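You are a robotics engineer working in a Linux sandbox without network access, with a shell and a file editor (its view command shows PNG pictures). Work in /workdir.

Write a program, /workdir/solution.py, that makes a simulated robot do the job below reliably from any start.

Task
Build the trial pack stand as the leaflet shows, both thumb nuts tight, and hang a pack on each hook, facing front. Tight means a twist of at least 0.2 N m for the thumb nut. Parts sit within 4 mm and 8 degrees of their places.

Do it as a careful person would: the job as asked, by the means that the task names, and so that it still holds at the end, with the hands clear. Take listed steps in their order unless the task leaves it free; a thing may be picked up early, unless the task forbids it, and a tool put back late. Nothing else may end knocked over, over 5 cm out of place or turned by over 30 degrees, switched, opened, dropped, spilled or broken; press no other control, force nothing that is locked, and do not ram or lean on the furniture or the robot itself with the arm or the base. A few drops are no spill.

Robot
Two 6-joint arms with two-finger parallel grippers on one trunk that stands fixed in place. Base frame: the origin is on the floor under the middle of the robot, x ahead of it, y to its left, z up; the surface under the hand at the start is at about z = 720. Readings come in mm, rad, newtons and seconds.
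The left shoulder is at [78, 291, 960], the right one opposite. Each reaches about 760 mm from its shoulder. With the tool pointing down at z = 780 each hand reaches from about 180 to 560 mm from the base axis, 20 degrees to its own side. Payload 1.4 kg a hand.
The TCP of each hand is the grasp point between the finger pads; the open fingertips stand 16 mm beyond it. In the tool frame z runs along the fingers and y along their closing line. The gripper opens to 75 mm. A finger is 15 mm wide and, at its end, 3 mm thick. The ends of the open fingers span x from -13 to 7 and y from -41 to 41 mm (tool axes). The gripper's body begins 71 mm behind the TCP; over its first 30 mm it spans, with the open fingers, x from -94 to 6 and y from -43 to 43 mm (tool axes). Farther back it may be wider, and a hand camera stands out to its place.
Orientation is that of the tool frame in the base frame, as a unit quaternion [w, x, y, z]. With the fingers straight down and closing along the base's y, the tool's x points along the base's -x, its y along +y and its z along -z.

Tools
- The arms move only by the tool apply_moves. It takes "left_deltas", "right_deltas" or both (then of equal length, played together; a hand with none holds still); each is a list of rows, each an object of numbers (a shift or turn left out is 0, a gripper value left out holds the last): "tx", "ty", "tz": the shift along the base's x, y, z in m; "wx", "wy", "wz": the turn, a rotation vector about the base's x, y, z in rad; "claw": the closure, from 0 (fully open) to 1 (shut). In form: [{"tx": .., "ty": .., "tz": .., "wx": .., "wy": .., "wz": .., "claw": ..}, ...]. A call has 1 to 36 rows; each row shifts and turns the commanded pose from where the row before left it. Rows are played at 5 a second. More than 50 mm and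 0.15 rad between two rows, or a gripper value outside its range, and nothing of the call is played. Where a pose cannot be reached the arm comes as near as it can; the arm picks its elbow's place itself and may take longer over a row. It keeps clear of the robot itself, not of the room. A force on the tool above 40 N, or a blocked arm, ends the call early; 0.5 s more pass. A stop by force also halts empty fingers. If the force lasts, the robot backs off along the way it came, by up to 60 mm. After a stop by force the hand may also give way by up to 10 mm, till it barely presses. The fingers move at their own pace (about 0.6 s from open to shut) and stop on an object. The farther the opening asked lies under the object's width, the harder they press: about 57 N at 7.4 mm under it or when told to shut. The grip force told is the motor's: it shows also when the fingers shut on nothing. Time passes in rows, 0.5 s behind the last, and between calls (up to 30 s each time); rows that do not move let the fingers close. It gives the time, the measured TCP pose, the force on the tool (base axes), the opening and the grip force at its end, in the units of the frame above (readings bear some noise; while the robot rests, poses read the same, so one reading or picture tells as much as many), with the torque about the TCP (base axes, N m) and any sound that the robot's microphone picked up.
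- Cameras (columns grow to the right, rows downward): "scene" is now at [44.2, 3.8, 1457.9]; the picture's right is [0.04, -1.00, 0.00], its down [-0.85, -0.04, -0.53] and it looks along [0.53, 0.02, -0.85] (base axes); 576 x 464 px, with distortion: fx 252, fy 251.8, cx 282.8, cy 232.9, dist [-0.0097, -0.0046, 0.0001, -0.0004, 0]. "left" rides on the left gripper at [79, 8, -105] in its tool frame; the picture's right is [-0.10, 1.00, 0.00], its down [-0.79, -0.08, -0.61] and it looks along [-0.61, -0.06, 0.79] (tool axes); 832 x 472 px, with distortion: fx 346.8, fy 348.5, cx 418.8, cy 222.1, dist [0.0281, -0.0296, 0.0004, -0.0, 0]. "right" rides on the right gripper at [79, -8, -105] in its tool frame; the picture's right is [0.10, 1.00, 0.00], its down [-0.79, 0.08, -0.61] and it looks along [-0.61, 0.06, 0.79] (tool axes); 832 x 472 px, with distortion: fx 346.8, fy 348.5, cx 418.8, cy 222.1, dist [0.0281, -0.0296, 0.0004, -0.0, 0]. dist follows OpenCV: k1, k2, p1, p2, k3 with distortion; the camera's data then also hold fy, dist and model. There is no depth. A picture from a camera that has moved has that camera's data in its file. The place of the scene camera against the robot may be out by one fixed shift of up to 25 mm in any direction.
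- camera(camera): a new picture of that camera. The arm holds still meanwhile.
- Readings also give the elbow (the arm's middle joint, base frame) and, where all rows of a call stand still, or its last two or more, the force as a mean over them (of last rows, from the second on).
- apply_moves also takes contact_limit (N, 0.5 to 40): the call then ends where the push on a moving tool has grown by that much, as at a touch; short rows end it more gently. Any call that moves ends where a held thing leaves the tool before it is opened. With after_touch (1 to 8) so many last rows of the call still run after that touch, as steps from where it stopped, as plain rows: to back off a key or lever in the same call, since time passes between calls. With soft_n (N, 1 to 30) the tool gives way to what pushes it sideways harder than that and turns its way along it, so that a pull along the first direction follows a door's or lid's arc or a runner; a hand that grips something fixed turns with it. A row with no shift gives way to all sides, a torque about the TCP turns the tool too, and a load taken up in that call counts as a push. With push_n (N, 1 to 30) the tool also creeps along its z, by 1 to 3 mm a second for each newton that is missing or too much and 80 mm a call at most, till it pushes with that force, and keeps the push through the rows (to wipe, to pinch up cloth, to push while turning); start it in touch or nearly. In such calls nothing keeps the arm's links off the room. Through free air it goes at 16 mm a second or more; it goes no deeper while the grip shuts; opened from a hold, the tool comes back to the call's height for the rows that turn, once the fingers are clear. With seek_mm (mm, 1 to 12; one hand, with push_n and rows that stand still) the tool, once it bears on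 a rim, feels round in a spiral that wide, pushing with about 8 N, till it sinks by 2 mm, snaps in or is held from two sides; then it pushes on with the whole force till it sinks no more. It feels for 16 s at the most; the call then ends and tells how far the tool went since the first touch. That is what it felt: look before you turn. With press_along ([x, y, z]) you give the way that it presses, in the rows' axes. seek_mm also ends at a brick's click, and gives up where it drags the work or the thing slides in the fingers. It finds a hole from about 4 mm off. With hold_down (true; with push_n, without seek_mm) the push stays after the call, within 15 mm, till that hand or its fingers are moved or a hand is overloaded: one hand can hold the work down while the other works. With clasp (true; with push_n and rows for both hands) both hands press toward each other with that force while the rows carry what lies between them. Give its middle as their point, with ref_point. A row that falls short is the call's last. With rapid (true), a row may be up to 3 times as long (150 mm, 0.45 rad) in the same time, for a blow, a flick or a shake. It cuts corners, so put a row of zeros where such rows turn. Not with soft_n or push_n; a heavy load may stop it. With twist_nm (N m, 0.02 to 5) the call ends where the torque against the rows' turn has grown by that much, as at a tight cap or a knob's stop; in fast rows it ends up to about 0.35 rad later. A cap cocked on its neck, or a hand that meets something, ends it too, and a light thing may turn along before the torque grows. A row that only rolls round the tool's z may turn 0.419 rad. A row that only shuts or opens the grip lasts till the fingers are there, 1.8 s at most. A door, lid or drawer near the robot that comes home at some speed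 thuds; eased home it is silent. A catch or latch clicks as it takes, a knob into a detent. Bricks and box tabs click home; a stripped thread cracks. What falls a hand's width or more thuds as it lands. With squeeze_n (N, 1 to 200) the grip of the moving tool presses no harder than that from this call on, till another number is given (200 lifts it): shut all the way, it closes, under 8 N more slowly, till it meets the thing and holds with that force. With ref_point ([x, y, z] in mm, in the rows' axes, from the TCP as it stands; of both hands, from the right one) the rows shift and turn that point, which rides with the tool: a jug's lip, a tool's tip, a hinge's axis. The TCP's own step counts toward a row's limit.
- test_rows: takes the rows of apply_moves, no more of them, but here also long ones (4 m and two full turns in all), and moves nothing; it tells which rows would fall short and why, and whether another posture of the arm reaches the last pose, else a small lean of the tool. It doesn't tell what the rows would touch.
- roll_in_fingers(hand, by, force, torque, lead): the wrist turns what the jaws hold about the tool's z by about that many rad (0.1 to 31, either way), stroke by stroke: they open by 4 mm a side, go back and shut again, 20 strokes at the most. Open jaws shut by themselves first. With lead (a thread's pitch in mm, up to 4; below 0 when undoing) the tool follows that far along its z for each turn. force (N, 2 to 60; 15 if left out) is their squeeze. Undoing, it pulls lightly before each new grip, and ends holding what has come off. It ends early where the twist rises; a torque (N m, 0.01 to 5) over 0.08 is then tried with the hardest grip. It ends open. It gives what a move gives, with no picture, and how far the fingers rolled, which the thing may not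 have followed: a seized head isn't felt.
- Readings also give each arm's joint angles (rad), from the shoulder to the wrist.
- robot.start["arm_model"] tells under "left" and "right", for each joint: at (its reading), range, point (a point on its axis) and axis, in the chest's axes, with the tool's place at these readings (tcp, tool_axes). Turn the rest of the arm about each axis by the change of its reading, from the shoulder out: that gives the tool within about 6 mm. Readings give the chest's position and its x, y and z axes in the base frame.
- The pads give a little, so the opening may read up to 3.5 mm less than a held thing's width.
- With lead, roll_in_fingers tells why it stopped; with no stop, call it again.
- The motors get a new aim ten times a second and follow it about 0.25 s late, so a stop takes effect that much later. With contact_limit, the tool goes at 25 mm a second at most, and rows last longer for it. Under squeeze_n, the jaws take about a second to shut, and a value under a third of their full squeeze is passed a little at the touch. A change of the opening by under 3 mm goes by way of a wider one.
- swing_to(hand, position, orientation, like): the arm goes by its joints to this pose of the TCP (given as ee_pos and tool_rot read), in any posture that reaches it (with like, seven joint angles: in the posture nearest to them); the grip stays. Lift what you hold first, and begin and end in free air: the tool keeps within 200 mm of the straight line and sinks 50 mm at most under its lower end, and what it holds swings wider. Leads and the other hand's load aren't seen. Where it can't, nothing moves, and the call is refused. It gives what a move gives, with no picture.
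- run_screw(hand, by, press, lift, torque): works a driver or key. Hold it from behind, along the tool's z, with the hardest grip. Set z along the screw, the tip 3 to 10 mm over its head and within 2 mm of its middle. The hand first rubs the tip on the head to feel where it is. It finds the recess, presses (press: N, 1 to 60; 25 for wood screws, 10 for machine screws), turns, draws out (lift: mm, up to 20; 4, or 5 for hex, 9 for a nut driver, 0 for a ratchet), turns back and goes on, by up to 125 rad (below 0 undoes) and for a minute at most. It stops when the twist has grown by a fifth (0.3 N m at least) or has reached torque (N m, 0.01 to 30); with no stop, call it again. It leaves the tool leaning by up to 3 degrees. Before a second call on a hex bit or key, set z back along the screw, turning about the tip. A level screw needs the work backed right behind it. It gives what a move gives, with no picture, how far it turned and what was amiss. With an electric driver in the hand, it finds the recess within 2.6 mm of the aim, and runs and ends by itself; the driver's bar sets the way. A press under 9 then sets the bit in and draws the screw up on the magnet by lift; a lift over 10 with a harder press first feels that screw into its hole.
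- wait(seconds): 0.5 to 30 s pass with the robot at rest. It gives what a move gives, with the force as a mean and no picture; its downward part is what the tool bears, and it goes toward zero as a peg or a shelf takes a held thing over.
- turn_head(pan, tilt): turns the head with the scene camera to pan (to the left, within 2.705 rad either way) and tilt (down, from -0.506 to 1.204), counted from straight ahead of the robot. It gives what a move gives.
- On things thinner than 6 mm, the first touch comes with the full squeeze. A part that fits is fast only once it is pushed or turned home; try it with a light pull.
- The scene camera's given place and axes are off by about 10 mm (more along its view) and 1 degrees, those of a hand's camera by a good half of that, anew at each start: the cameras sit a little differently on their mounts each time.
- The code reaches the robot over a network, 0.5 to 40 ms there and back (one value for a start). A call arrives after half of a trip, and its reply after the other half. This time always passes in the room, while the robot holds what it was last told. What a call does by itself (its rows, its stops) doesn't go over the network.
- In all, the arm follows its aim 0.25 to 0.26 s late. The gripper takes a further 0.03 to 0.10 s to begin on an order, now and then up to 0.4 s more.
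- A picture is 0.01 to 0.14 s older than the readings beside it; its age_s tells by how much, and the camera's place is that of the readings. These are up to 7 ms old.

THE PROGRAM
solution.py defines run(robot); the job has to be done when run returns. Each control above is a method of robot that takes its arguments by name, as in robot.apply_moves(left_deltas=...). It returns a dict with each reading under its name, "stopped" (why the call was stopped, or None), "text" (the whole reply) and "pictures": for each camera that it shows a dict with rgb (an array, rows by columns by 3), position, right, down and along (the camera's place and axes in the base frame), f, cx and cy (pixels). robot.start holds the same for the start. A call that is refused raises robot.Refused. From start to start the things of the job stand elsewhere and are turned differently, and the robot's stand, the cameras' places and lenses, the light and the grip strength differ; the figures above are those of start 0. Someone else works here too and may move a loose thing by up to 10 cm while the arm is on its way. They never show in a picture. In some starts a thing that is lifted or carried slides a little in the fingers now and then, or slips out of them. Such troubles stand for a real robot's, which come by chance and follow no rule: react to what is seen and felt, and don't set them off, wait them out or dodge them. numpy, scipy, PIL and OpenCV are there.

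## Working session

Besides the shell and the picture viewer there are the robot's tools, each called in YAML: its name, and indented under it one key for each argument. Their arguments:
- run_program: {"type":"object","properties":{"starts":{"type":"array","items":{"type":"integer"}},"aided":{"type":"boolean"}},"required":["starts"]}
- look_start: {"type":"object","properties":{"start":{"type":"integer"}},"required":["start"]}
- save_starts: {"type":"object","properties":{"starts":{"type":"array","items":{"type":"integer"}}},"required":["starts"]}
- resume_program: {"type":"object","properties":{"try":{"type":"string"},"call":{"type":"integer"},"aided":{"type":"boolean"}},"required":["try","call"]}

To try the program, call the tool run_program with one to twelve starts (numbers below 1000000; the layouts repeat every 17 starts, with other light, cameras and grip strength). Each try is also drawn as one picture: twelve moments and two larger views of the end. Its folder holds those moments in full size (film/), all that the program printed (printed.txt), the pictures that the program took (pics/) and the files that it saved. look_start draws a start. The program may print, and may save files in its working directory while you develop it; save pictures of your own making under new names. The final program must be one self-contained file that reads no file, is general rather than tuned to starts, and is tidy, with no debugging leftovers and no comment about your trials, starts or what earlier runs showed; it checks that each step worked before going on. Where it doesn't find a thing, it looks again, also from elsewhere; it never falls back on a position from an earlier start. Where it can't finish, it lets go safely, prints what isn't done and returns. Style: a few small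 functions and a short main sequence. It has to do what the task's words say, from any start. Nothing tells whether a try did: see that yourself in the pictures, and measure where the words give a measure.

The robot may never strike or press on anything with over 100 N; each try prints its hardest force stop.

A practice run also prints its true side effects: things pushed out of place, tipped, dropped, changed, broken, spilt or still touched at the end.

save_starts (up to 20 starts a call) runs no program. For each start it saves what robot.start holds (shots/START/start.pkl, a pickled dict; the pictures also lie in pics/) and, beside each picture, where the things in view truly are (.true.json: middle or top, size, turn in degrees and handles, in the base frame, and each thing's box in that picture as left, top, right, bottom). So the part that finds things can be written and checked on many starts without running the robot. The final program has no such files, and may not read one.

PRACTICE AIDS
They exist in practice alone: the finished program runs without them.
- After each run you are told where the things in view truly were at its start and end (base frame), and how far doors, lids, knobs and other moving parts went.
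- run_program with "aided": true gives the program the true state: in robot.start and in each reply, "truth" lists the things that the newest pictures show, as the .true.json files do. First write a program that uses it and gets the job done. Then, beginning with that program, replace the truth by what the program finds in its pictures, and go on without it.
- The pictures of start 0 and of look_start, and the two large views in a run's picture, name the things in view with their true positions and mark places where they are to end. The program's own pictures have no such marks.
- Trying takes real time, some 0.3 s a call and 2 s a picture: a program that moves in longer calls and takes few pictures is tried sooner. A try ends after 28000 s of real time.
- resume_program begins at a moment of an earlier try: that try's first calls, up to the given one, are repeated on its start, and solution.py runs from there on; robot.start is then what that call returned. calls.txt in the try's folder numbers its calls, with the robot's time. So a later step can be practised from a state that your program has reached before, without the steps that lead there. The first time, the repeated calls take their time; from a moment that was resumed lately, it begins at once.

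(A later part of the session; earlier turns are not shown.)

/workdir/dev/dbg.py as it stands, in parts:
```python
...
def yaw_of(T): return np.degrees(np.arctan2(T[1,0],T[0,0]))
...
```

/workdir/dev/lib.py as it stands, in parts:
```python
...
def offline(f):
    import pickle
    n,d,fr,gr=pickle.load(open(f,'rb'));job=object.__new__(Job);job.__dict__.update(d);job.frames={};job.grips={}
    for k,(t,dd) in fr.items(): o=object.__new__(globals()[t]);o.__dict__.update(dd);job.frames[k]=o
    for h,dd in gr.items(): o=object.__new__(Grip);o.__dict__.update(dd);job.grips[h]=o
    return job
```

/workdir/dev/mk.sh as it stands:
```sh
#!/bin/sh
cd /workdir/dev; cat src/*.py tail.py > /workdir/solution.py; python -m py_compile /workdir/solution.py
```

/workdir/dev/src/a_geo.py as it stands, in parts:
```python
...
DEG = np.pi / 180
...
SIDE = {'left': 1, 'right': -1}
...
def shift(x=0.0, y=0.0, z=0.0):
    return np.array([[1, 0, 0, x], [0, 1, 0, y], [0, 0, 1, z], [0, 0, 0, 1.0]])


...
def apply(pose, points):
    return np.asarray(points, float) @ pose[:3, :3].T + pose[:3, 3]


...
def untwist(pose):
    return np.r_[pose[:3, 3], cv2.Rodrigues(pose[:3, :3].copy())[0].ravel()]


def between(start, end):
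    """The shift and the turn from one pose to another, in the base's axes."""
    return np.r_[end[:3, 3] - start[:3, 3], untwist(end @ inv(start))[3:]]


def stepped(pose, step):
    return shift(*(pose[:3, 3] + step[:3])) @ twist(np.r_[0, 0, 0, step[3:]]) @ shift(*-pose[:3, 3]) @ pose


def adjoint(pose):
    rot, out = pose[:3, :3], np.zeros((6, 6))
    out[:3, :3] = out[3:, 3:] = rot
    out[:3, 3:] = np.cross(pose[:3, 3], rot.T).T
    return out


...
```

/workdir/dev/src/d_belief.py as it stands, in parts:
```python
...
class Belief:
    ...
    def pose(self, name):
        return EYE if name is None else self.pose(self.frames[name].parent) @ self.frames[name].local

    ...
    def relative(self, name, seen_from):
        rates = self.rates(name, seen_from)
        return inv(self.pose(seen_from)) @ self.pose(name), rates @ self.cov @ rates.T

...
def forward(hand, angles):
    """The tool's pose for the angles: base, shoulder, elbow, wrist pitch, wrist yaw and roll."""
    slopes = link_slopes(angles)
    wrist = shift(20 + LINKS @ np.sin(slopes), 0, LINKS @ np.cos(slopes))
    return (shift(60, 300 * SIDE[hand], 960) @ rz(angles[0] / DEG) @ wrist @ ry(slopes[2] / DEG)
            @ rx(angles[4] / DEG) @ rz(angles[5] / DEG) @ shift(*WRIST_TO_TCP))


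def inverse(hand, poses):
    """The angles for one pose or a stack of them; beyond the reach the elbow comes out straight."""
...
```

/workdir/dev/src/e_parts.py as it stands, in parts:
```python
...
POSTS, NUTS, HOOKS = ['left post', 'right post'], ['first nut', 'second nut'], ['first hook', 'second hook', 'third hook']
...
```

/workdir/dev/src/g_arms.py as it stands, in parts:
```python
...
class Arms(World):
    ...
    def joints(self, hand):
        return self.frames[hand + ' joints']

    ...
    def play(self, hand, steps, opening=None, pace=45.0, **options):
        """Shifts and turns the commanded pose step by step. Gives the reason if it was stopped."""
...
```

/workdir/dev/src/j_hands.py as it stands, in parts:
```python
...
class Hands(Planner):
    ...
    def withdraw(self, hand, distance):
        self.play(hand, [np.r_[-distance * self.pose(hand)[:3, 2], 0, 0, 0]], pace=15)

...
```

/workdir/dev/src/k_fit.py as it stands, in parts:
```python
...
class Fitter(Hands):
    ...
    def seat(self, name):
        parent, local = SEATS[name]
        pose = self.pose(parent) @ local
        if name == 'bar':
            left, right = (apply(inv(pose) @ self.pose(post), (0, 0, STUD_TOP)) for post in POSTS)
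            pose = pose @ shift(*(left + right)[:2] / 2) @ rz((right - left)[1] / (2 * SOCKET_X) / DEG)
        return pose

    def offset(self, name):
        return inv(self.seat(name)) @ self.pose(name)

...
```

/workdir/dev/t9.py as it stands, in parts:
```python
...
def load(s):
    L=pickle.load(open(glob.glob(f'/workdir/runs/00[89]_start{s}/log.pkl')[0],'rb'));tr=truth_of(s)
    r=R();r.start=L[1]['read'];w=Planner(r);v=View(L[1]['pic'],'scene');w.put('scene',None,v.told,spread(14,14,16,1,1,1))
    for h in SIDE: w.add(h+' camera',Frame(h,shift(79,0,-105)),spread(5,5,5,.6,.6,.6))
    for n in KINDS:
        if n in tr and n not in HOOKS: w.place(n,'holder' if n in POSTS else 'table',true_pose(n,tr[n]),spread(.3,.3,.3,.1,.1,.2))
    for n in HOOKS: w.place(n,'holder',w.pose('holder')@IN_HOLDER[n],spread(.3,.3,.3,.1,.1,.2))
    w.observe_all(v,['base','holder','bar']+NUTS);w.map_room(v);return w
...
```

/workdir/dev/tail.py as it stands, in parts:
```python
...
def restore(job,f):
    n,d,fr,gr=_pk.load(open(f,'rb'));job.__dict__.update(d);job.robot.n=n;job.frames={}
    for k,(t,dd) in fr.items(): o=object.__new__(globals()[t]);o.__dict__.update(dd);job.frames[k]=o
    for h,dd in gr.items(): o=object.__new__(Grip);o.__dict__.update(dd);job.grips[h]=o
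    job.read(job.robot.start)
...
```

```bash
cd /workdir/dev; ls ../runs | tail -8; ls ../runs/027_start2 | head -60 | tr '\n' ' '; echo; sed -n '/bar above/,$p' ../runs/027_start2/log.txt | cut -c1-170 | head -60; cat lib.py dbg.py
```

```text
020_start2
021_start2
022_start2
023_start2
024_start2
025_start2
026_start2
027_start2
calls.txt ck_0264.pkl film film.png log.txt ov_0242.jpg ov_0246.jpg ov_0258.jpg ov_0260.jpg ov_0262.jpg ov_0264.jpg ov_0270.jpg ov_0274.jpg ov_0276.jpg ov_0277.jpg ov_0282.jpg ov_0286.jpg ov_0288.jpg ov_0289.jpg ov_0294.jpg ov_0298.jpg ov_0300.jpg ov_0301.jpg ov_0306.jpg ov_0310.jpg ov_0312.jpg ov_0313.jpg ov_0317.jpg ov_0322.jpg ov_0324.jpg ov_0325.jpg ov_0329.jpg ov_0334.jpg ov_0336.jpg ov_0337.jpg ov_0341.jpg ov_0346.jpg ov_0348.jpg ov_0349.jpg ov_0354.jpg ov_0358.jpg ov_0360.jpg ov_0361.jpg ov_0365.jpg ov_0371.jpg ov_0373.jpg ov_0374.jpg ov_0378.jpg ov_0383.jpg ov_0385.jpg ov_0386.jpg ov_0390.jpg ov_0395.jpg ov_0397.jpg ov_0398.jpg pics printed.txt solution.py 
==== checkpoint bar above call 264
35s #264 engage left    
35s #264 sink left [-0.2  0.  40.4]
    #265 apply l n1 [ 0.5 -0.3 -4.  -0.5  0.1 -0.2]  [468.8, -9.0, 938.6] F [10.6, -6.7, 2.1] w 5.5 57.4 
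    #266 apply l n1 [ 1.2 -0.9 -4.  -0.4 -0.2  0. ]  [469.7, -9.8, 934.8] F [8.3, -6.5, 1.5] w 5.5 57.1 
    #267 apply l n1 [ 0.6 -0.4 -4.  -0.1 -0.2  0. ]  [470.0, -9.4, 931.2] F [8.6, -4.5, 1.0] w 5.5 56.9 
    #268 apply l n1 [ 0.4 -0.6 -4.  -0.  -0.1 -0. ]  [471.2, -10.5, 929.3] F [9.3, -6.1, 1.0] w 5.5 57.0 
    #269 apply l n1 [-0.5  0.1 -4.   0.1  0.1 -0. ]  [470.0, -9.9, 923.3] F [8.9, -5.4, 0.3] w 5.5 56.6 
   -> 0
   #270 right camera barb:93 lefp:75 rigp:73
REL bar [-0.6 -1.6 35.5 -0.3 -2.7  0.4] sd [0.9 0.8 0.7 0.4 0.3 0.3]
39s #270 sink left [-0.2  0.  27.4]
    #271 apply l n1 [ 0.6 -0.1 -4.  -0.1 -0.2 -0.2]  [470.9, -9.8, 921.8] F [9.1, -6.3, 3.3] w 5.5 56.8 
    #272 apply l n1 [ 0.2 -0.2 -4.  -0.1 -0.  -0.1]  [470.6, -8.8, 918.8] F [2.7, -1.3, 3.0] w 5.5 57.4 
    #273 apply l n1 [ 0.3 -0.6 -4.  -0.4  0.1 -0.2]  [471.6, -8.3, 914.1] F [3.9, -2.9, 3.3] w 5.5 56.7 
   -> 2.9
   #274 right camera barb:91 lefp:75 rigp:71
REL bar [-1.1 -0.4 29.5  0.1 -0.1  0.7] sd [0.9 0.8 0.7 0.5 0.4 0.3]
    #275 apply l n4 [ 0.   0.5 30.  -2.8 -0.1 -0.8]  [473.0, -11.8, 942.5] F [-3.1, 1.0, -4.3] w 5.5 56.8 
   #276 right camera barb:93 lefp:67 rigp:74
REL bar [ 3.5  1.2 54.2  0.  -3.7 -0.1] sd [0.9 0.9 0.8 0.5 0.4 0.3]
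   #277 left camera basb:79 barb:74 rigp:79
46s #277 sink left [-0.2  0.  40.4]
    #278 apply l n1 [-0.7  2.2 -4.   0.5  0.1  0.2]  [471.1, -8.5, 937.2] F [10.9, -6.7, 2.0] w 5.5 57.6 
    #279 apply l n1 [ 0.6 -0.1 -4.   0.3 -0.2  0.2]  [471.2, -9.4, 936.2] F [-2.1, 1.4, -0.7] w 5.5 56.4 
    #280 apply l n1 [ 0.5  0.5 -4.   0.3 -0.1  0.2]  [472.5, -9.8, 931.0] F [-8.6, 5.2, -3.4] w 5.5 57.1 
    #281 apply l n1 [-0.4  0.8 -4.   0.2  0.1  0. ]  [471.0, -9.1, 925.5] F [6.3, -3.9, 0.9] w 5.5 57.0 
   -> 0
   #282 right camera barb:87 lefp:74 rigp:74
REL bar [-0.1 -0.8 37.5 -0.1 -3.2 -0.1] sd [0.9 0.8 0.7 0.4 0.4 0.3]
49s #282 sink left [-0.2  0.  27.4]
    #283 apply l n1 [ 0.4  0.  -4.   0.1 -0.   0.1]  [471.2, -7.7, 922.2] F [9.2, -5.6, 1.1] w 5.5 57.6 
    #284 apply l n1 [ 0.3 -0.7 -4.  -0.1 -0.  -0. ]  [471.4, -7.1, 918.3] F [7.1, -5.0, 3.3] w 5.5 57.0 
    #285 apply l n1 [ 0.2 -1.  -4.  -0.3 -0.  -0.1]  [471.8, -7.0, 916.5] F [1.7, -0.6, 2.9] w 5.5 56.9 
   -> 3.2
   #286 right camera barb:84 lefp:72 rigp:75
REL bar [-2.4  0.1 31.   0.1 -1.2  0.1] sd [1.  0.8 0.7 0.4 0.4 0.3]
    #287 apply l n4 [-0.2 -1.4 28.  -1.8 -0.  -0.2]  [473.2, -11.1, 940.7] F [-4.6, 1.4, -4.9] w 5.5 56.9 
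   #288 right camera barb:92 lefp:74 rigp:75
REL bar [ 3.   1.6 51.9  0.3 -3.6 -0.2] sd [0.9 0.8 0.7 0.4 0.4 0.3]
   #289 left camera basb:81 barb:80 rigp:84
56s #289 sink left [ 0.8  0.  40.4]
    #290 apply l n1 [-1.   1.2 -4.   0.5  0.3  0.1]  [472.1, -10.8, 939.7] F [-9.7, 6.6, -3.3] w 5.5 57.2 
    #291 apply l n1 [-0.2  1.  -4.   0.5  0.1  0.2]  [471.5, -9.9, 935.4] F [-5.8, 2.5, -3.5] w 5.5 57.0 
    #292 apply l n1 [ 0.2  0.4 -4.   0.1  0.   0.1]  [470.8, -8.7, 930.8] F [4.8, -3.9, 1.2] w 5.5 57.0 
    #293 apply l n1 [ 0.7 -0.5 -4.   0.  -0.3  0. ]  [471.1, -9.5, 926.6] F [5.2, -3.0, 0.9] w 5.5 56.8 
   -> 2.2
   #294 right camera barb:92 lefp:79 rigp:72
REL bar [ 0.8 -0.8 38.7 -0.5 -3.  -0.1] sd [0.8 0.7 0.6 0.3 0.3 0.3]
58s #294 sink left [ 0.8  0.  27.4]
    #295 apply l n1 [ 0.3 -0.  -4.   0.  -0.2  0.1]  [472.1, -9.2, 921.8] F [4.1, -1.8, 1.0] w 5.5 57.3 
    #296 apply l n1 [-0.2 -0.2 -4.  -0.2  0.  -0.1]  [471.2, -7.4, 918.9] F [6.6, -4.0, 2.7] w 5.5 56.8 
    #297 apply l n1 [ 0.3 -1.1 -4.  -0.4  0.  -0.2]  [471.8, -7.9, 915.2] F [5.7, -3.0, 3.1] w 5.5 57.0 
   -> 0.6
   #298 right camera barb:83 lefp:75 rigp:76
REL bar [-1.2  0.2 29.7  0.3 -0.6  0.2] sd [0.9 0.8 0.6 0.4 0.4 0.3]
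    #299 apply l n4 [-0.2 -0.8 27.1 -2.3  0.1 -0.3]  [473.0, -11.2, 942.2] F [-5.8, 2.7, -4.5] w 5.5 57.0 
   #300 right camera barb:91 lefp:74 rigp:75
REL bar [ 3.9  1.6 53.6  0.1 -3.9 -0.4] sd [0.9 0.8 0.6 0.4 0.4 0.3]
   #301 left camera basb:79 barb:74 rigp:76
import glob as _g,os as _o
_d=_o.path.dirname(_o.path.abspath(__file__))
for _f in sorted(_g.glob(_d+'/src/*.py')): exec(compile(open(_f).read(),_f,'exec'))
exec(open(_d+'/dbg.py').read())
def offline(f):
    import pickle
    n,d,fr,gr=pickle.load(open(f,'rb'));job=object.__new__(Job);job.__dict__.update(d);job.frames={};job.grips={}
    for k,(t,dd) in fr.items(): o=object.__new__(globals()[t]);o.__dict__.update(dd);job.frames[k]=o
    for h,dd in gr.items(): o=object.__new__(Grip);o.__dict__.update(dd);job.grips[h]=o
    return job
import pickle,time,json,glob,sys,os
np.set_printoptions(precision=1,suppress=True,linewidth=200)
TN={'stand base':['base'],'parts holder':['holder'],'crossbar':['bar'],'thumb nut':NUTS,'stand post':POSTS,'display hook':HOOKS,'vitamin d pack':PACKS[:1],'probiotic pack':PACKS[1:2],'melatonin pack':PACKS[2:]}
def truth_of(s):
    th={}
    for c in['scene','left','right']:
        for t in json.load(open(f'/workdir/shots/{s%17}/pics/000_{c}.true.json'))['things']: th[(t['name'],tuple(t['centre']))]=t
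    out={}
    for k,t in sorted(th.items(),key=lambda e:-e[0][1][1]):
        for n in TN.get(t['name'],[]):
            if n not in out: out[n]=t;break
    if 'holder' not in out:
        T=true_pose('left post',out['left post'])@inv(IN_HOLDER['left post']);out['holder']=dict(centre=list(apply(T,HOLDER.shape.middle)),yaw=out['left post']['yaw'],tilt=0)
    return out
def true_pose(n,t): return shift(*t['centre'])@rz(t['yaw'])@shift(*-KINDS[n].shape.middle-[0,0,1.5*(n=='base')])
def yaw_of(T): return np.degrees(np.arctan2(T[1,0],T[0,0]))
def overlay(w,view,names=None,scale=1,scores=None,gamma=.8,upright=True):
    im=(255*np.clip(view.image/235,0,1)**gamma).astype(np.uint8)
    if scale!=1: im=cv2.resize(im,None,fx=scale,fy=scale,interpolation=cv2.INTER_CUBIC)
    for n in (w.parts if names is None else names):
        sh=fingers_shape(round(w.openings[n],1)) if n in SIDE else KINDS[n].shape;C=inv(w.pose(view.camera))@w.pose(n)
        i=view.visible(sh,C,[] if n in SIDE else w.screens(view,[n]))[0];sc=(scores or {}).get(n,1)
        for p in (view.project(apply(C,sh.points[i]))+.5)*scale-.5: cv2.circle(im,(int(p[0]*16),int(p[1]*16)),10,(0,255,0) if sc and sc>=SEEN else (255,0,255),-1,cv2.LINE_AA,4)
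    return np.ascontiguousarray(im[::-1,::-1]) if view.size[0]==832 and upright else im
def sheet(ims,cols,name='/tmp/a.png',labels=None):
    h=max(i.shape[0] for i in ims);w=max(i.shape[1] for i in ims);W=np.zeros((h*((len(ims)+cols-1)//cols),w*cols,3),np.uint8)
    for k,i in enumerate(ims):
        W[k//cols*h:k//cols*h+i.shape[0],k%cols*w:k%cols*w+i.shape[1]]=i
        cv2.putText(W,str(labels[k] if labels else k),(k%cols*w+3,k//cols*h+14),0,.5,(255,255,0),1)
    cv2.imwrite(name,W[...,::-1])
```

```bash
cd /workdir/dev; ls ../runs/027_start2/pics | head -40 | tr '\n' ' '; cat ../runs/027_start2/calls.txt | sed -n 262,280p | cut -c1-120; python3 -c "
import cv2
im=cv2.imread('../runs/027_start2/ov_0274.jpg');print(im.shape)"
```

```text
276_left.json 276_left.png 279_left.json 279_left.png 283_left.json 283_left.png 296_left.json 296_left.png 298_left.json 298_left.png 301_right.json 301_right.png 303_right.json 303_right.png 309_right.json 309_right.png 313_right.json 313_right.png 315_right.json 315_right.png 316_left.json 316_left.png 321_right.json 321_right.png 326_right.json 326_right.png 328_right.json 328_right.png 329_left.json 329_left.png 334_right.json 334_right.png 338_right.json 338_right.png 340_right.json 340_right.png 341_left.json 341_left.png 346_right.json 346_right.png 262 367.2 s camera
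263 374.5 s apply_moves
264 374.6 s camera
265 375.8 s apply_moves
266 376.5 s apply_moves
267 377.2 s apply_moves
268 377.9 s apply_moves
269 378.7 s apply_moves
270 378.7 s camera
271 379.6 s apply_moves
272 380.3 s apply_moves
273 381.0 s apply_moves
274 381.0 s camera
275 382.8 s apply_moves
276 382.8 s camera
277 383.0 s camera
278 384.0 s apply_moves
279 384.7 s apply_moves
280 385.7 s apply_moves
(472, 832, 3)
```

View /workdir/runs/027_start2/ov_0274.jpg

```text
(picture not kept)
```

```bash
cd /workdir/dev; cat > t11.py <<'E'
from lib import *
job=offline('../runs/027_start2/ck_0264.pkl')
for n,x in zip(POSTS,(-122,122)):
    print(n,untwist(job.offset(n))*[1,1,1,57.3,57.3,57.3])
    T,c=job.relative('bar',n)
    A=adjoint(shift(-x,0,0))
    print(' eye in post frame',apply(T,(x,0,0))-[0,0,158],'sd',np.sqrt(np.diag(A@c@A.T))[:3])
    print(' stud in seat frame',apply(inv(job.seat('bar'))@job.pose(n),(0,0,158)))
print(job.pose('base')[:3,3],yaw_of(job.pose('base')))
for h in SIDE: print(h,job.pose(h)[:3,3],job.pose(h)[:3,2],job.pose(h+' camera')[:3,3],job.joints(h).angles/DEG)
E
python3 t11.py; tail -22 ../runs/027_start2/log.txt | cut -c1-140
```

```text
left post [-0.4  0.3 -0.  -0.5  0.3 -0.2]
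 eye in post frame [-0.5 -1.5 27.8] sd [2.9 5.2 1.7]
 stud in seat frame [-122.4   -0.    28. ]
right post [ 0.1 -0.  -0.  -0.2  0.5  0.1]
 eye in post frame [-1.7 -0.5 37.6] sd [1.4 1.  1.3]
 stud in seat frame [122.4   0.   27.9]
[435.6  32.8 721. ] -86.60448876413246
left [468.6  -0.1 938.4] [ 0.  -0.4 -0.9] [468.6 114.7 997.9] [-34.6  48.   44.6  68.9  18.8  49.2]
right [341.3  36.6 929.7] [ 0.9  0.  -0.5] [210.2  27.3 915.7] [ 65.3  17.7 109.3  15.8  53.9  45.7]
    self.engage(hand, mouth, waiting[0], 3 * np.sign(waiting[0][0]) * (1 if both else -1), 20 if both else 11)
    ~~~~~~~~~~~^^^^^^^^^^^^^^^^^^^^^^^^^^^^^^^^^^^^^^^^^^^^^^^^^^^^^^^^^^^^^^^^^^^^^^^^^^^^^^^^^^^^^^^^^^^^^^^
  File "solution.py", line 1763, in g
    try: r=f(self,*a,**k)
           ~^^^^^^^^^^^^^
  File "solution.py", line 1676, in engage
    raise Setback(f'the {name} does not go into its seat')
<run_path>.Setback: the bar does not go into its seat

  base         on table      [435.7  32.7 738.5] -86.6 tilt 0.3 True
  holder       on table      [ 558.8 -178.   741.2] -74.5 tilt 0.2 True
  bar          on left       [470.7  38.5 918.3] -87.9 tilt 5.1 True
  first nut    on table      [347.1 218.  727.9] 5.6 tilt 0.0 True
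  second nut   on table      [ 342.7 -194.8  727.9] 110.8 tilt 0.0 True
  orange pack  on table      [612.6 373.8 766.5] -100.2 tilt 0.1 True
  green pack   on table      [509.  470.1 766.9] 17.7 tilt 0.1 True
  blue pack    on table      [539.6 329.5 766.4] -112.6 tilt 0.0 True
  left post    on base       [462.9 160.7 805.3] -87.2 tilt 1.1 True
  right post   on base       [473.1 -87.9 807.9] -88.0 tilt 0.5 True
  first hook   on holder     [ 512.6 -136.8  753.8] -74.6 tilt 0.8 True
  second hook  on holder     [ 526.3 -186.9  754.1] -74.6 tilt 0.7 True
  third hook   on holder     [ 540.5 -237.2  754. ] -74.7 tilt 0.7 True
```

View /workdir/runs/027_start2/ov_0277.jpg

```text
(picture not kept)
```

```bash
cd /workdir/dev; cat > script.py <<'E'
restore(job,'/workdir/runs/027_start2/ck_0264.pkl')
job.play('left',[[0,0,40,0,0,0]],pace=15)
job.withdraw('right',30)
rng=np.random.default_rng(1);data={}
for hand in SIDE:
    rec=[];tot=np.zeros(6)
    for k in range(90):
        q=job.joints(hand).angles
        if k<36: dq=np.full(6,.003)*(1 if k<9 or k>=27 else -1)*[1,1,-1,1,1,1]
        else: dq=rng.uniform(-.012,.012,6)-0.2*tot
        step=between(forward(hand,q+0*tot),forward(hand,q+dq));tot+=dq
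        rows=1 if k>=63 else 3
        job.play(hand,[step/rows]*rows)
        r=job.reply
        rec.append((dq,step,q,job.joints(hand).angles,r[hand+'_joint angles'],r[hand+'_ee_pos'],r[hand+'_tool_rot'],r[hand+'_ft_force'],r[hand+'_wrist_torque']))
    data[hand]=rec
_pk.dump(data,open('data.pkl','wb'))
E
./mk.sh
```

```text
(no output)
```

resume_program:
  try: "027_start2"
  call: 264

```text
start 2: the program ran to its end; ended at 559 s after 182 calls; force stops 0; side effects: hooks bar is still touched; picture: runs/028_start2/film.png
truly, at the start (base frame, mm): stand base middle [598.0, 98.0, 739.0], turned -93.0 degrees; stand post middle [608.0, -122.0, 809.0], turned -75.0 degrees; stand post middle [629.0, -199.0, 809.0], turned -75.0 degrees; crossbar middle [412.0, 43.0, 731.0], turned -89.0 degrees; display hook middle [514.0, -135.0, 755.0], turned -75.0 degrees; vitamin d pack middle [614.0, 373.0, 767.0], turned -100.0 degrees; display hook middle [528.0, -185.0, 755.0], turned -75.0 degrees; probiotic pack middle [410.0, 213.0, 767.0], turned -5.0 degrees; display hook middle [542.0, -235.0, 755.0], turned -75.0 degrees; melatonin pack middle [477.0, 252.0, 767.0], turned 174.0 degrees; thumb nut middle [351.0, 219.0, 728.0], turned 6.0 degrees; thumb nut middle [351.0, 29.0, 728.0], turned 71.0 degrees; magnesium bottle middle [375.0, -425.0, 764.0], turned -80.0 degrees; biotin bottle middle [405.0, -340.0, 758.0], turned -105.0 degrees; turmeric bottle middle [465.0, -425.0, 763.0], turned -65.0 degrees; brown carton left bottom flap middle [395.0, -580.0, 728.0], turned to 0.0 degrees (shut 90.0, open 0.0)
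truly, at the end (base frame, mm): stand base middle [438.0, 34.0, 739.0], turned -87.0 degrees; stand post middle [461.0, 157.0, 807.0], turned 3.0 degrees; stand post middle [475.0, -86.0, 807.0], turned -87.0 degrees; crossbar middle [473.0, 45.0, 940.0], turned -85.0 degrees; display hook middle [514.0, -135.0, 755.0], turned -74.0 degrees; vitamin d pack middle [614.0, 373.0, 767.0], turned -100.0 degrees; display hook middle [528.0, -185.0, 755.0], turned -74.0 degrees; probiotic pack middle [512.0, 469.0, 767.0], turned 18.0 degrees; display hook middle [542.0, -235.0, 755.0], turned -74.0 degrees; melatonin pack middle [541.0, 329.0, 767.0], turned -112.0 degrees; thumb nut middle [351.0, 219.0, 728.0], turned 6.0 degrees; thumb nut middle [346.0, -193.0, 728.0], turned 163.0 degrees; parts holder middle [560.0, -176.0, 742.0], turned -74.0 degrees; leaflet middle [793.0, -31.0, 853.0], turned -86.0 degrees; ginkgo bottle middle [505.0, -340.0, 761.0], turned -90.0 degrees; biotin bottle middle [405.0, -340.0, 758.0], turned -105.0 degrees
truly, parts that move: brown carton left bottom flap turns from 90 (shut) to 0 (open) degrees: 0 at the start, 0 to 0 on the way, 0 at the end
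calls 446 time 142
```

```bash
cd /workdir/dev; cat > t12.py <<'E'
from lib import *
D=pickle.load(open(sys.argv[1]+'/data.pkl','rb'))
H=300;W=np.full((2*3*130*1,1500,3),255,np.uint8)
import itertools
for hi,hand in enumerate(SIDE):
    rec=D[hand];q0=rec[0][2];C=forward(hand,q0);cs=[];qs=[]
    for r in rec:
        C=stepped(C,r[1]);cs.append(inverse(hand,C)-q0);qs.append(r[3]-q0)
    cs=np.array(cs)*1000;qs=np.array(qs)*1000
    print(hand,q0/DEG)
    for j in range(6):
        oy=(hi*3+j%3)*130+65;ox=(j//3)*750+10
        sc=55/max(abs(cs[:,j]).max(),abs(qs[:,j]).max())
        for y,col in((cs[:,j],(200,0,0)),(qs[:,j],(0,0,220)),(cs[:,j]-qs[:,j],(0,160,0))):
            cv2.polylines(W,[np.c_[ox+8*np.arange(len(y)),oy-sc*y].astype(np.int32)],False,col,1,cv2.LINE_AA)
        cv2.putText(W,f'{hand} j{j} max {55/sc:.0f} lag {(cs-qs)[:,j].min():.1f}..{(cs-qs)[:,j].max():.1f}',(ox,oy-52),0,.4,(0,0,0),1)
cv2.imwrite('/tmp/a.png',W[...,::-1])
E
python3 t12.py ../runs/028_start2
```

```text
left [-34.5  49.9  35.9  75.2  18.8  49.2]
right [ 65.2  17.9 109.7  15.6  53.9  45.6]
```

View /tmp/a.png

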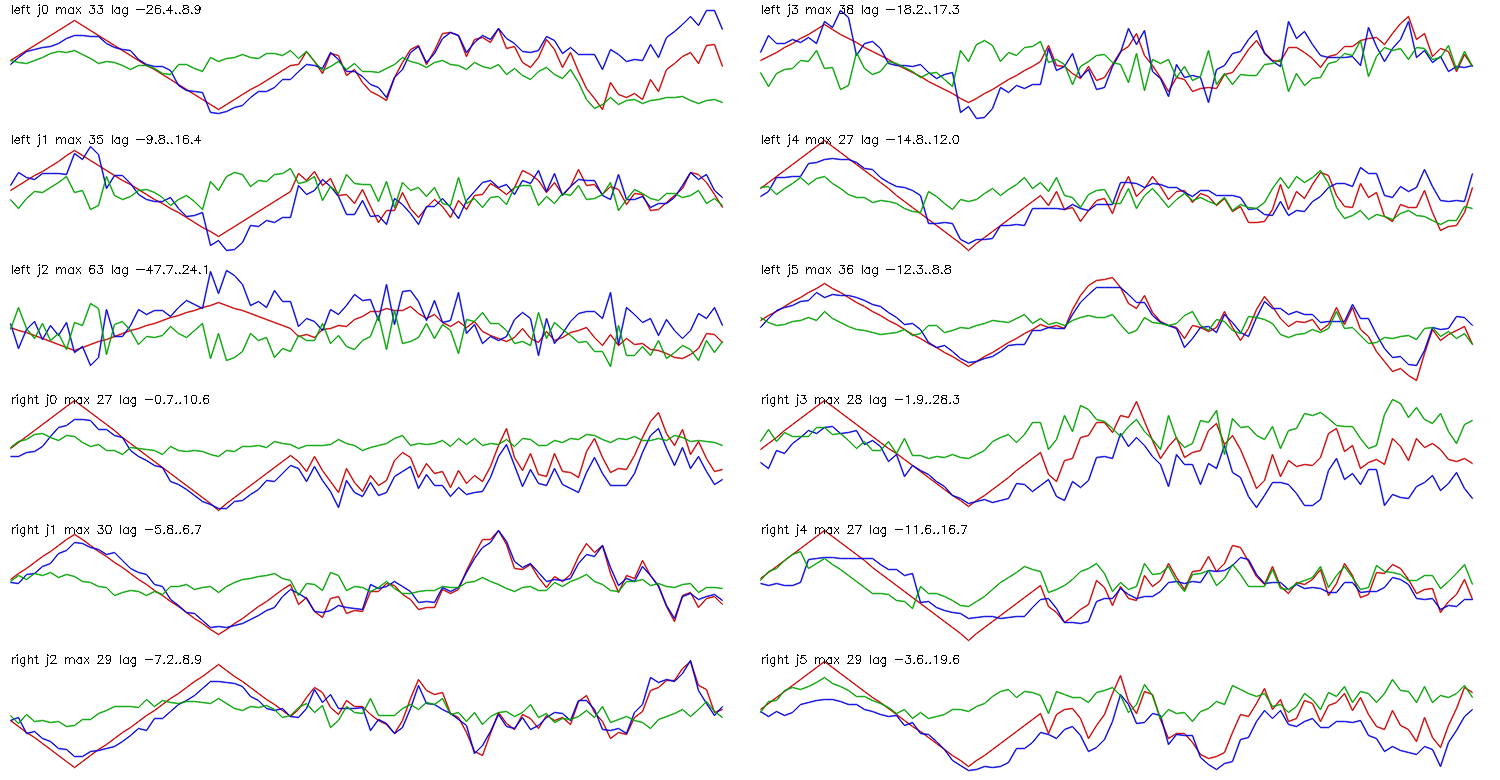

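```bash
cd /workdir/dev; cat > t13.py <<'E'
from lib import *
D=pickle.load(open(sys.argv[1]+'/data.pkl','rb'))
for hand in SIDE:
    rec=D[hand];q0=rec[0][2];C=forward(hand,q0)
    raw0=None
    for k,r in enumerate(rec[:30]):
        C=stepped(C,r[1]);raw=(np.delete(r[4],2)-[0,0,0,0,np.pi/2,0])*np.where([1,0,0,0,1,1],-SIDE[hand],1)
        P=forward(hand,r[3])
        print(k,'cmd',((inverse(hand,C)-q0)*1e3).round(),'raw',((raw-q0)*1e3).round(),'inf',((r[3]-q0)*1e3).round(),'dP',between(P,C)*[1,1,1,1e3,1e3,1e3]) if k%1==0 and k<22 else 0
E
python3 t13.py ../runs/028_start2
```

```text
0 cmd [ 3.  3. -3.  3.  3.  3.] raw [ 2.  2.  9.  6. -0. -0.] inf [ 0.  6.  2.  8. -1. -2.] dP [  2.4  -0.5   3.3 -10.1 -11.3  -2.6]
1 cmd [ 6.  6. -6.  6.  6.  6.] raw [  5.  13. -24.  20.   2.   5.] inf [  4.  14. -26.  21.   2.   4.] dP [ 0.4  0.  -1.  -4.8 -0.8 -1.1]
2 cmd [ 9.  9. -9.  9.  9.  9.] raw [  9.  13. -10.  18.   9.  10.] inf [ 8. 11. -5. 15.  9.  9.] dP [ 1.8 -0.8  2.4 -6.8 -9.5  0.9]
3 cmd [ 12.  12. -12.  12.  12.  12.] raw [10.  9.  4. 16.  9. 12.] inf [10. 10.  4. 15.  9. 12.] dP [  3.2  -1.3   3.7 -11.9 -12.4   1.1]
4 cmd [ 15.  15. -15.  15.  15.  15.] raw [ 10.  11. -13.  16.   9.  12.] inf [ 10.  13. -17.  18.   9.  12.] dP [ 1.2  0.9 -1.  -4.1  2.8  0.5]
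5 cmd [ 18.  18. -18.  18.  18.  18.] raw [10. 13.  1. 14.  9. 14.] inf [11. 13. -1. 15.  9. 15.] dP [  3.2   0.4   2.9 -12.5  -5.2   1.7]
6 cmd [ 21.  21. -22.  21.  21.  21.] raw [ 14.  13. -10.  18.  16.  17.] inf [ 13.  14. -12.  19.  16.  16.] dP [ 3.   2.1 -1.  -3.8  1.   2. ]
7 cmd [ 24.  25. -25.  25.  24.  24.] raw [16. 11.  6. 13. 16. 21.] inf [16. 13.  2. 15. 16. 21.] dP [ 3.5  0.9  1.9 -9.6 -1.9  3. ]
8 cmd [ 27.  28. -29.  28.  27.  27.] raw [ 19.  22. -22.  25.  18.  19.] inf [ 18.  26. -31.  30.  18.  18.] dP [ 2.2  2.4 -1.3 -5.7  3.1 -1.8]
9 cmd [ 24.  25. -25.  25.  24.  24.] raw [ 17.  22. -24.  25.  18.  19.] inf [ 18.  22. -25.  26.  18.  20.] dP [ 1.9  1.6 -1.  -4.   2.   0.8]
10 cmd [ 21.  21. -22.  22.  21.  21.] raw [ 17.  25. -36.  34.  18.  19.] inf [ 17.  31. -46.  38.  18.  19.] dP [ 1.1  1.2 -1.5 -3.5 -0.8  1.4]
11 cmd [ 18.  18. -19.  19.  18.  18.] raw [ 17.  25. -38.  34.  18.  19.] inf [ 17.  25. -37.  33.  18.  19.] dP [ 0.6  0.1 -1.2 -1.8 -1.9  2. ]
12 cmd [ 15.  15. -16.  16.  15.  15.] raw [12.  8.  9. 11. 16. 17.] inf [13.  4. 17.  7. 16. 18.] dP [  3.5  -0.9   3.6  -6.6 -10.3   5.2]
13 cmd [ 12.  12. -13.  12.  12.  12.] raw [10.  9. -6. 11. 13. 15.] inf [ 11.  13. -14.  15.  13.  16.] dP [ 0.8  0.4 -0.  -0.6 -0.7  5.1]
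14 cmd [  9.   9. -10.   9.   9.   9.] raw [10.  9. -8. 14. 13. 14.] inf [  9.  12. -13.  16.  13.  13.] dP [ 0.8 -0.3  0.6 -0.6 -4.7  4.8]
15 cmd [ 6.  6. -7.  6.  6.  6.] raw [ 9.  9. -5. 14.  9. 12.] inf [ 9.  7. -1. 11.  9. 12.] dP [ 1.  -2.   2.3 -4.8 -8.8  3.4]
16 cmd [ 3.  3. -4.  4.  3.  3.] raw [ 3.  1. 16.  2.  6.  8.] inf [ 3.  0. 18.  1.  6.  8.] dP [  2.4  -1.4   4.6  -7.  -12.5   5.5]
17 cmd [-0.  0. -1.  1. -0.  0.] raw [-0. -3. 13. -1.  4.  5.] inf [ 0. -3. 12. -0.  4.  5.] dP [ 1.7 -0.6  2.1 -2.2 -7.3  5.8]
18 cmd [-3. -3.  2. -2. -3. -3.] raw [-0. -3. 15. -0.  4.  1.] inf [-1. -4. 16. -1.  4.  0.] dP [  2.1  -1.6   3.4  -3.2 -14.3   2.8]
19 cmd [-6. -6.  5. -5. -6. -6.] raw [-2. -3. 15. -1.  2. -0.] inf [-1. -4. 17. -1.  2.  1.] dP [  1.3  -2.6   4.1  -3.7 -15.6   3.9]
20 cmd [-9. -8.  8. -8. -9. -9.] raw [-2. -3. 13. -1. -0. -2.] inf [-3. -2. 10.  0. -0. -3.] dP [  0.7  -2.5   4.2  -3.5 -16.5   2.1]
21 cmd [-12. -11.  11. -11. -12. -12.] raw [-12. -12.  27.  -8. -14. -11.] inf [-12.  -8.  20.  -5. -14. -11.] dP [  2.3  -1.9   4.6 -12.2 -14.    0.1]
0 cmd [ 3.  3. -3.  3.  3.  3.] raw [-2.  1. -5. -3.  0.  0.] inf [-1.  1. -3. -4.  1.  2.] dP [-1.6 -0.3 -1.1 -7.4  2.   1.8]
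1 cmd [ 6.  6. -6.  6.  6.  6.] raw [ 0.  1. -5. -3.  0.  0.] inf [-1.  1. -2. -7. -0. -1.] dP [-2.2  0.4 -1.3 -8.5  1.  -0.4]
2 cmd [ 9.  9. -9.  9.  9.  9.] raw [ 0.  5. -8.  0.  0.  0.] inf [  1.   6. -10.   2.   1.   2.] dP [-2.5  0.2 -1.4 -6.  -1.7 -0.6]
3 cmd [ 12.  12. -12.  12.  12.  12.] raw [  2.   6. -12.   4.   0.   0.] inf [ 2.  6. -9.  1. -0. -0.] dP [-3.   0.9 -1.4 -6.1 -3.1 -2.9]
4 cmd [ 15.  15. -15.  15.  15.  15.] raw [  5.  10. -12.   6.   0.   2.] inf [  4.  10. -13.   6.  -0.   1.] dP [-2.8  0.9 -0.8 -3.5 -6.5 -5.1]
5 cmd [ 18.  18. -18.  19.  18.  18.] raw [  9.  12. -13.   7.   1.   5.] inf [  9.  12. -14.   9.   1.   5.] dP [-1.9  0.5 -0.7 -5.1 -7.6 -7.3]
6 cmd [ 21.  21. -22.  22.  21.  22.] raw [ 14.  17. -19.  14.  13.   7.] inf [ 14.  17. -18.  12.  13.   6.] dP [-2.1  1.1 -0.7  1.5 -2.2 -4.4]
7 cmd [ 24.  24. -25.  25.  24.  25.] raw [ 14.  19. -19.  11.  13.   7.] inf [ 14.  19. -18.  11.  13.   8.] dP [-2.7  1.4 -0.5 -0.5 -2.9 -4.6]
8 cmd [ 27.  27. -28.  28.  27.  28.] raw [ 17.  22. -20.  12.  13.   7.] inf [ 18.  23. -22.  14.  13.   8.] dP [-2.4  1.  -0.1  1.2 -5.2 -7.8]
9 cmd [ 24.  24. -25.  25.  24.  25.] raw [ 17.  22. -20.  12.  13.   7.] inf [ 18.  22. -22.  15.  13.   8.] dP [-1.7  0.2 -0.   2.3 -4.1 -7.6]
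10 cmd [ 21.  21. -22.  22.  21.  21.] raw [ 17.  20. -20.  12.  13.   7.] inf [ 17.  20. -19.  11.  13.   7.] dP [-1.2 -0.3  0.   1.5 -2.2 -7.4]
11 cmd [ 18.  18. -19.  19.  18.  18.] raw [ 12.  20. -20.  11.  13.   5.] inf [ 13.  19. -19.  11.  13.   6.] dP [-2.1  0.3 -0.   3.4 -0.8 -3.2]
12 cmd [ 15.  15. -15.  16.  15.  15.] raw [ 12.  17. -17.  11.  13.   5.] inf [ 12.  17. -18.  12.  13.   6.] dP [-1.2 -0.1 -0.3  4.5  0.2 -3. ]
13 cmd [ 12.  12. -12.  13.  12.  12.] raw [  9.  17. -15.   4.  13.   2.] inf [  9.  18. -17.   5.  13.   3.] dP [-1.9 -0.8  0.1  3.7  3.3 -1.2]
14 cmd [ 9.  9. -9. 10.  9.  9.] raw [  9.  13. -15.   9.  13.   2.] inf [  9.  13. -14.   7.  13.   2.] dP [-1.  -0.6 -0.4  5.7  3.9 -1. ]
15 cmd [ 6.  6. -6.  7.  6.  6.] raw [  2.   8. -10.   4.  10.   0.] inf [  2.   9. -11.   4.  10.   1.] dP [-2.2  0.3 -0.9  3.   4.7  3.4]
16 cmd [ 3.  3. -3.  4.  3.  3.] raw [ 0.  6. -6. -3.  8.  0.] inf [-1.  7. -7. -3.  8. -1.] dP [-2.4 -0.3 -0.9 -1.2  6.3  4.4]
17 cmd [-0.  0. -0.  1. -0.  0.] raw [-4.  5. -6. -3.  7. -2.] inf [-3.  6. -8.  0.  8. -0.] dP [-2.5 -0.3 -1.1  0.5  7.   7.1]
18 cmd [-3. -3.  3. -2. -3. -3.] raw [-5.  1. -5. -8.  5. -5.] inf [ -5.   0.  -2. -11.   5.  -5.] dP [-2.5 -0.8 -1.7 -3.7  9.8  5.7]
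19 cmd [-6. -6.  6. -5. -6. -6.] raw [-7. -2.  1. -8.  5. -5.] inf [-6. -1. -2. -5.  5. -4.] dP [-1.8 -0.5 -1.5  0.1  9.5  8. ]
20 cmd [-9. -9.  9. -8. -9. -9.] raw [-14.  -9.   4. -10.  -9. -11.] inf [-13.  -8.   2.  -8.  -8. -10.] dP [-2.2 -0.4 -1.8 -3.7  2.8  3.9]
21 cmd [-12. -12.  12. -11. -12. -12.] raw [-16. -13.   8. -12.  -9. -12.] inf [-14. -11.   5. -10.  -8. -10.] dP [-1.7 -0.2 -1.9 -3.6  4.5  5.7]
```

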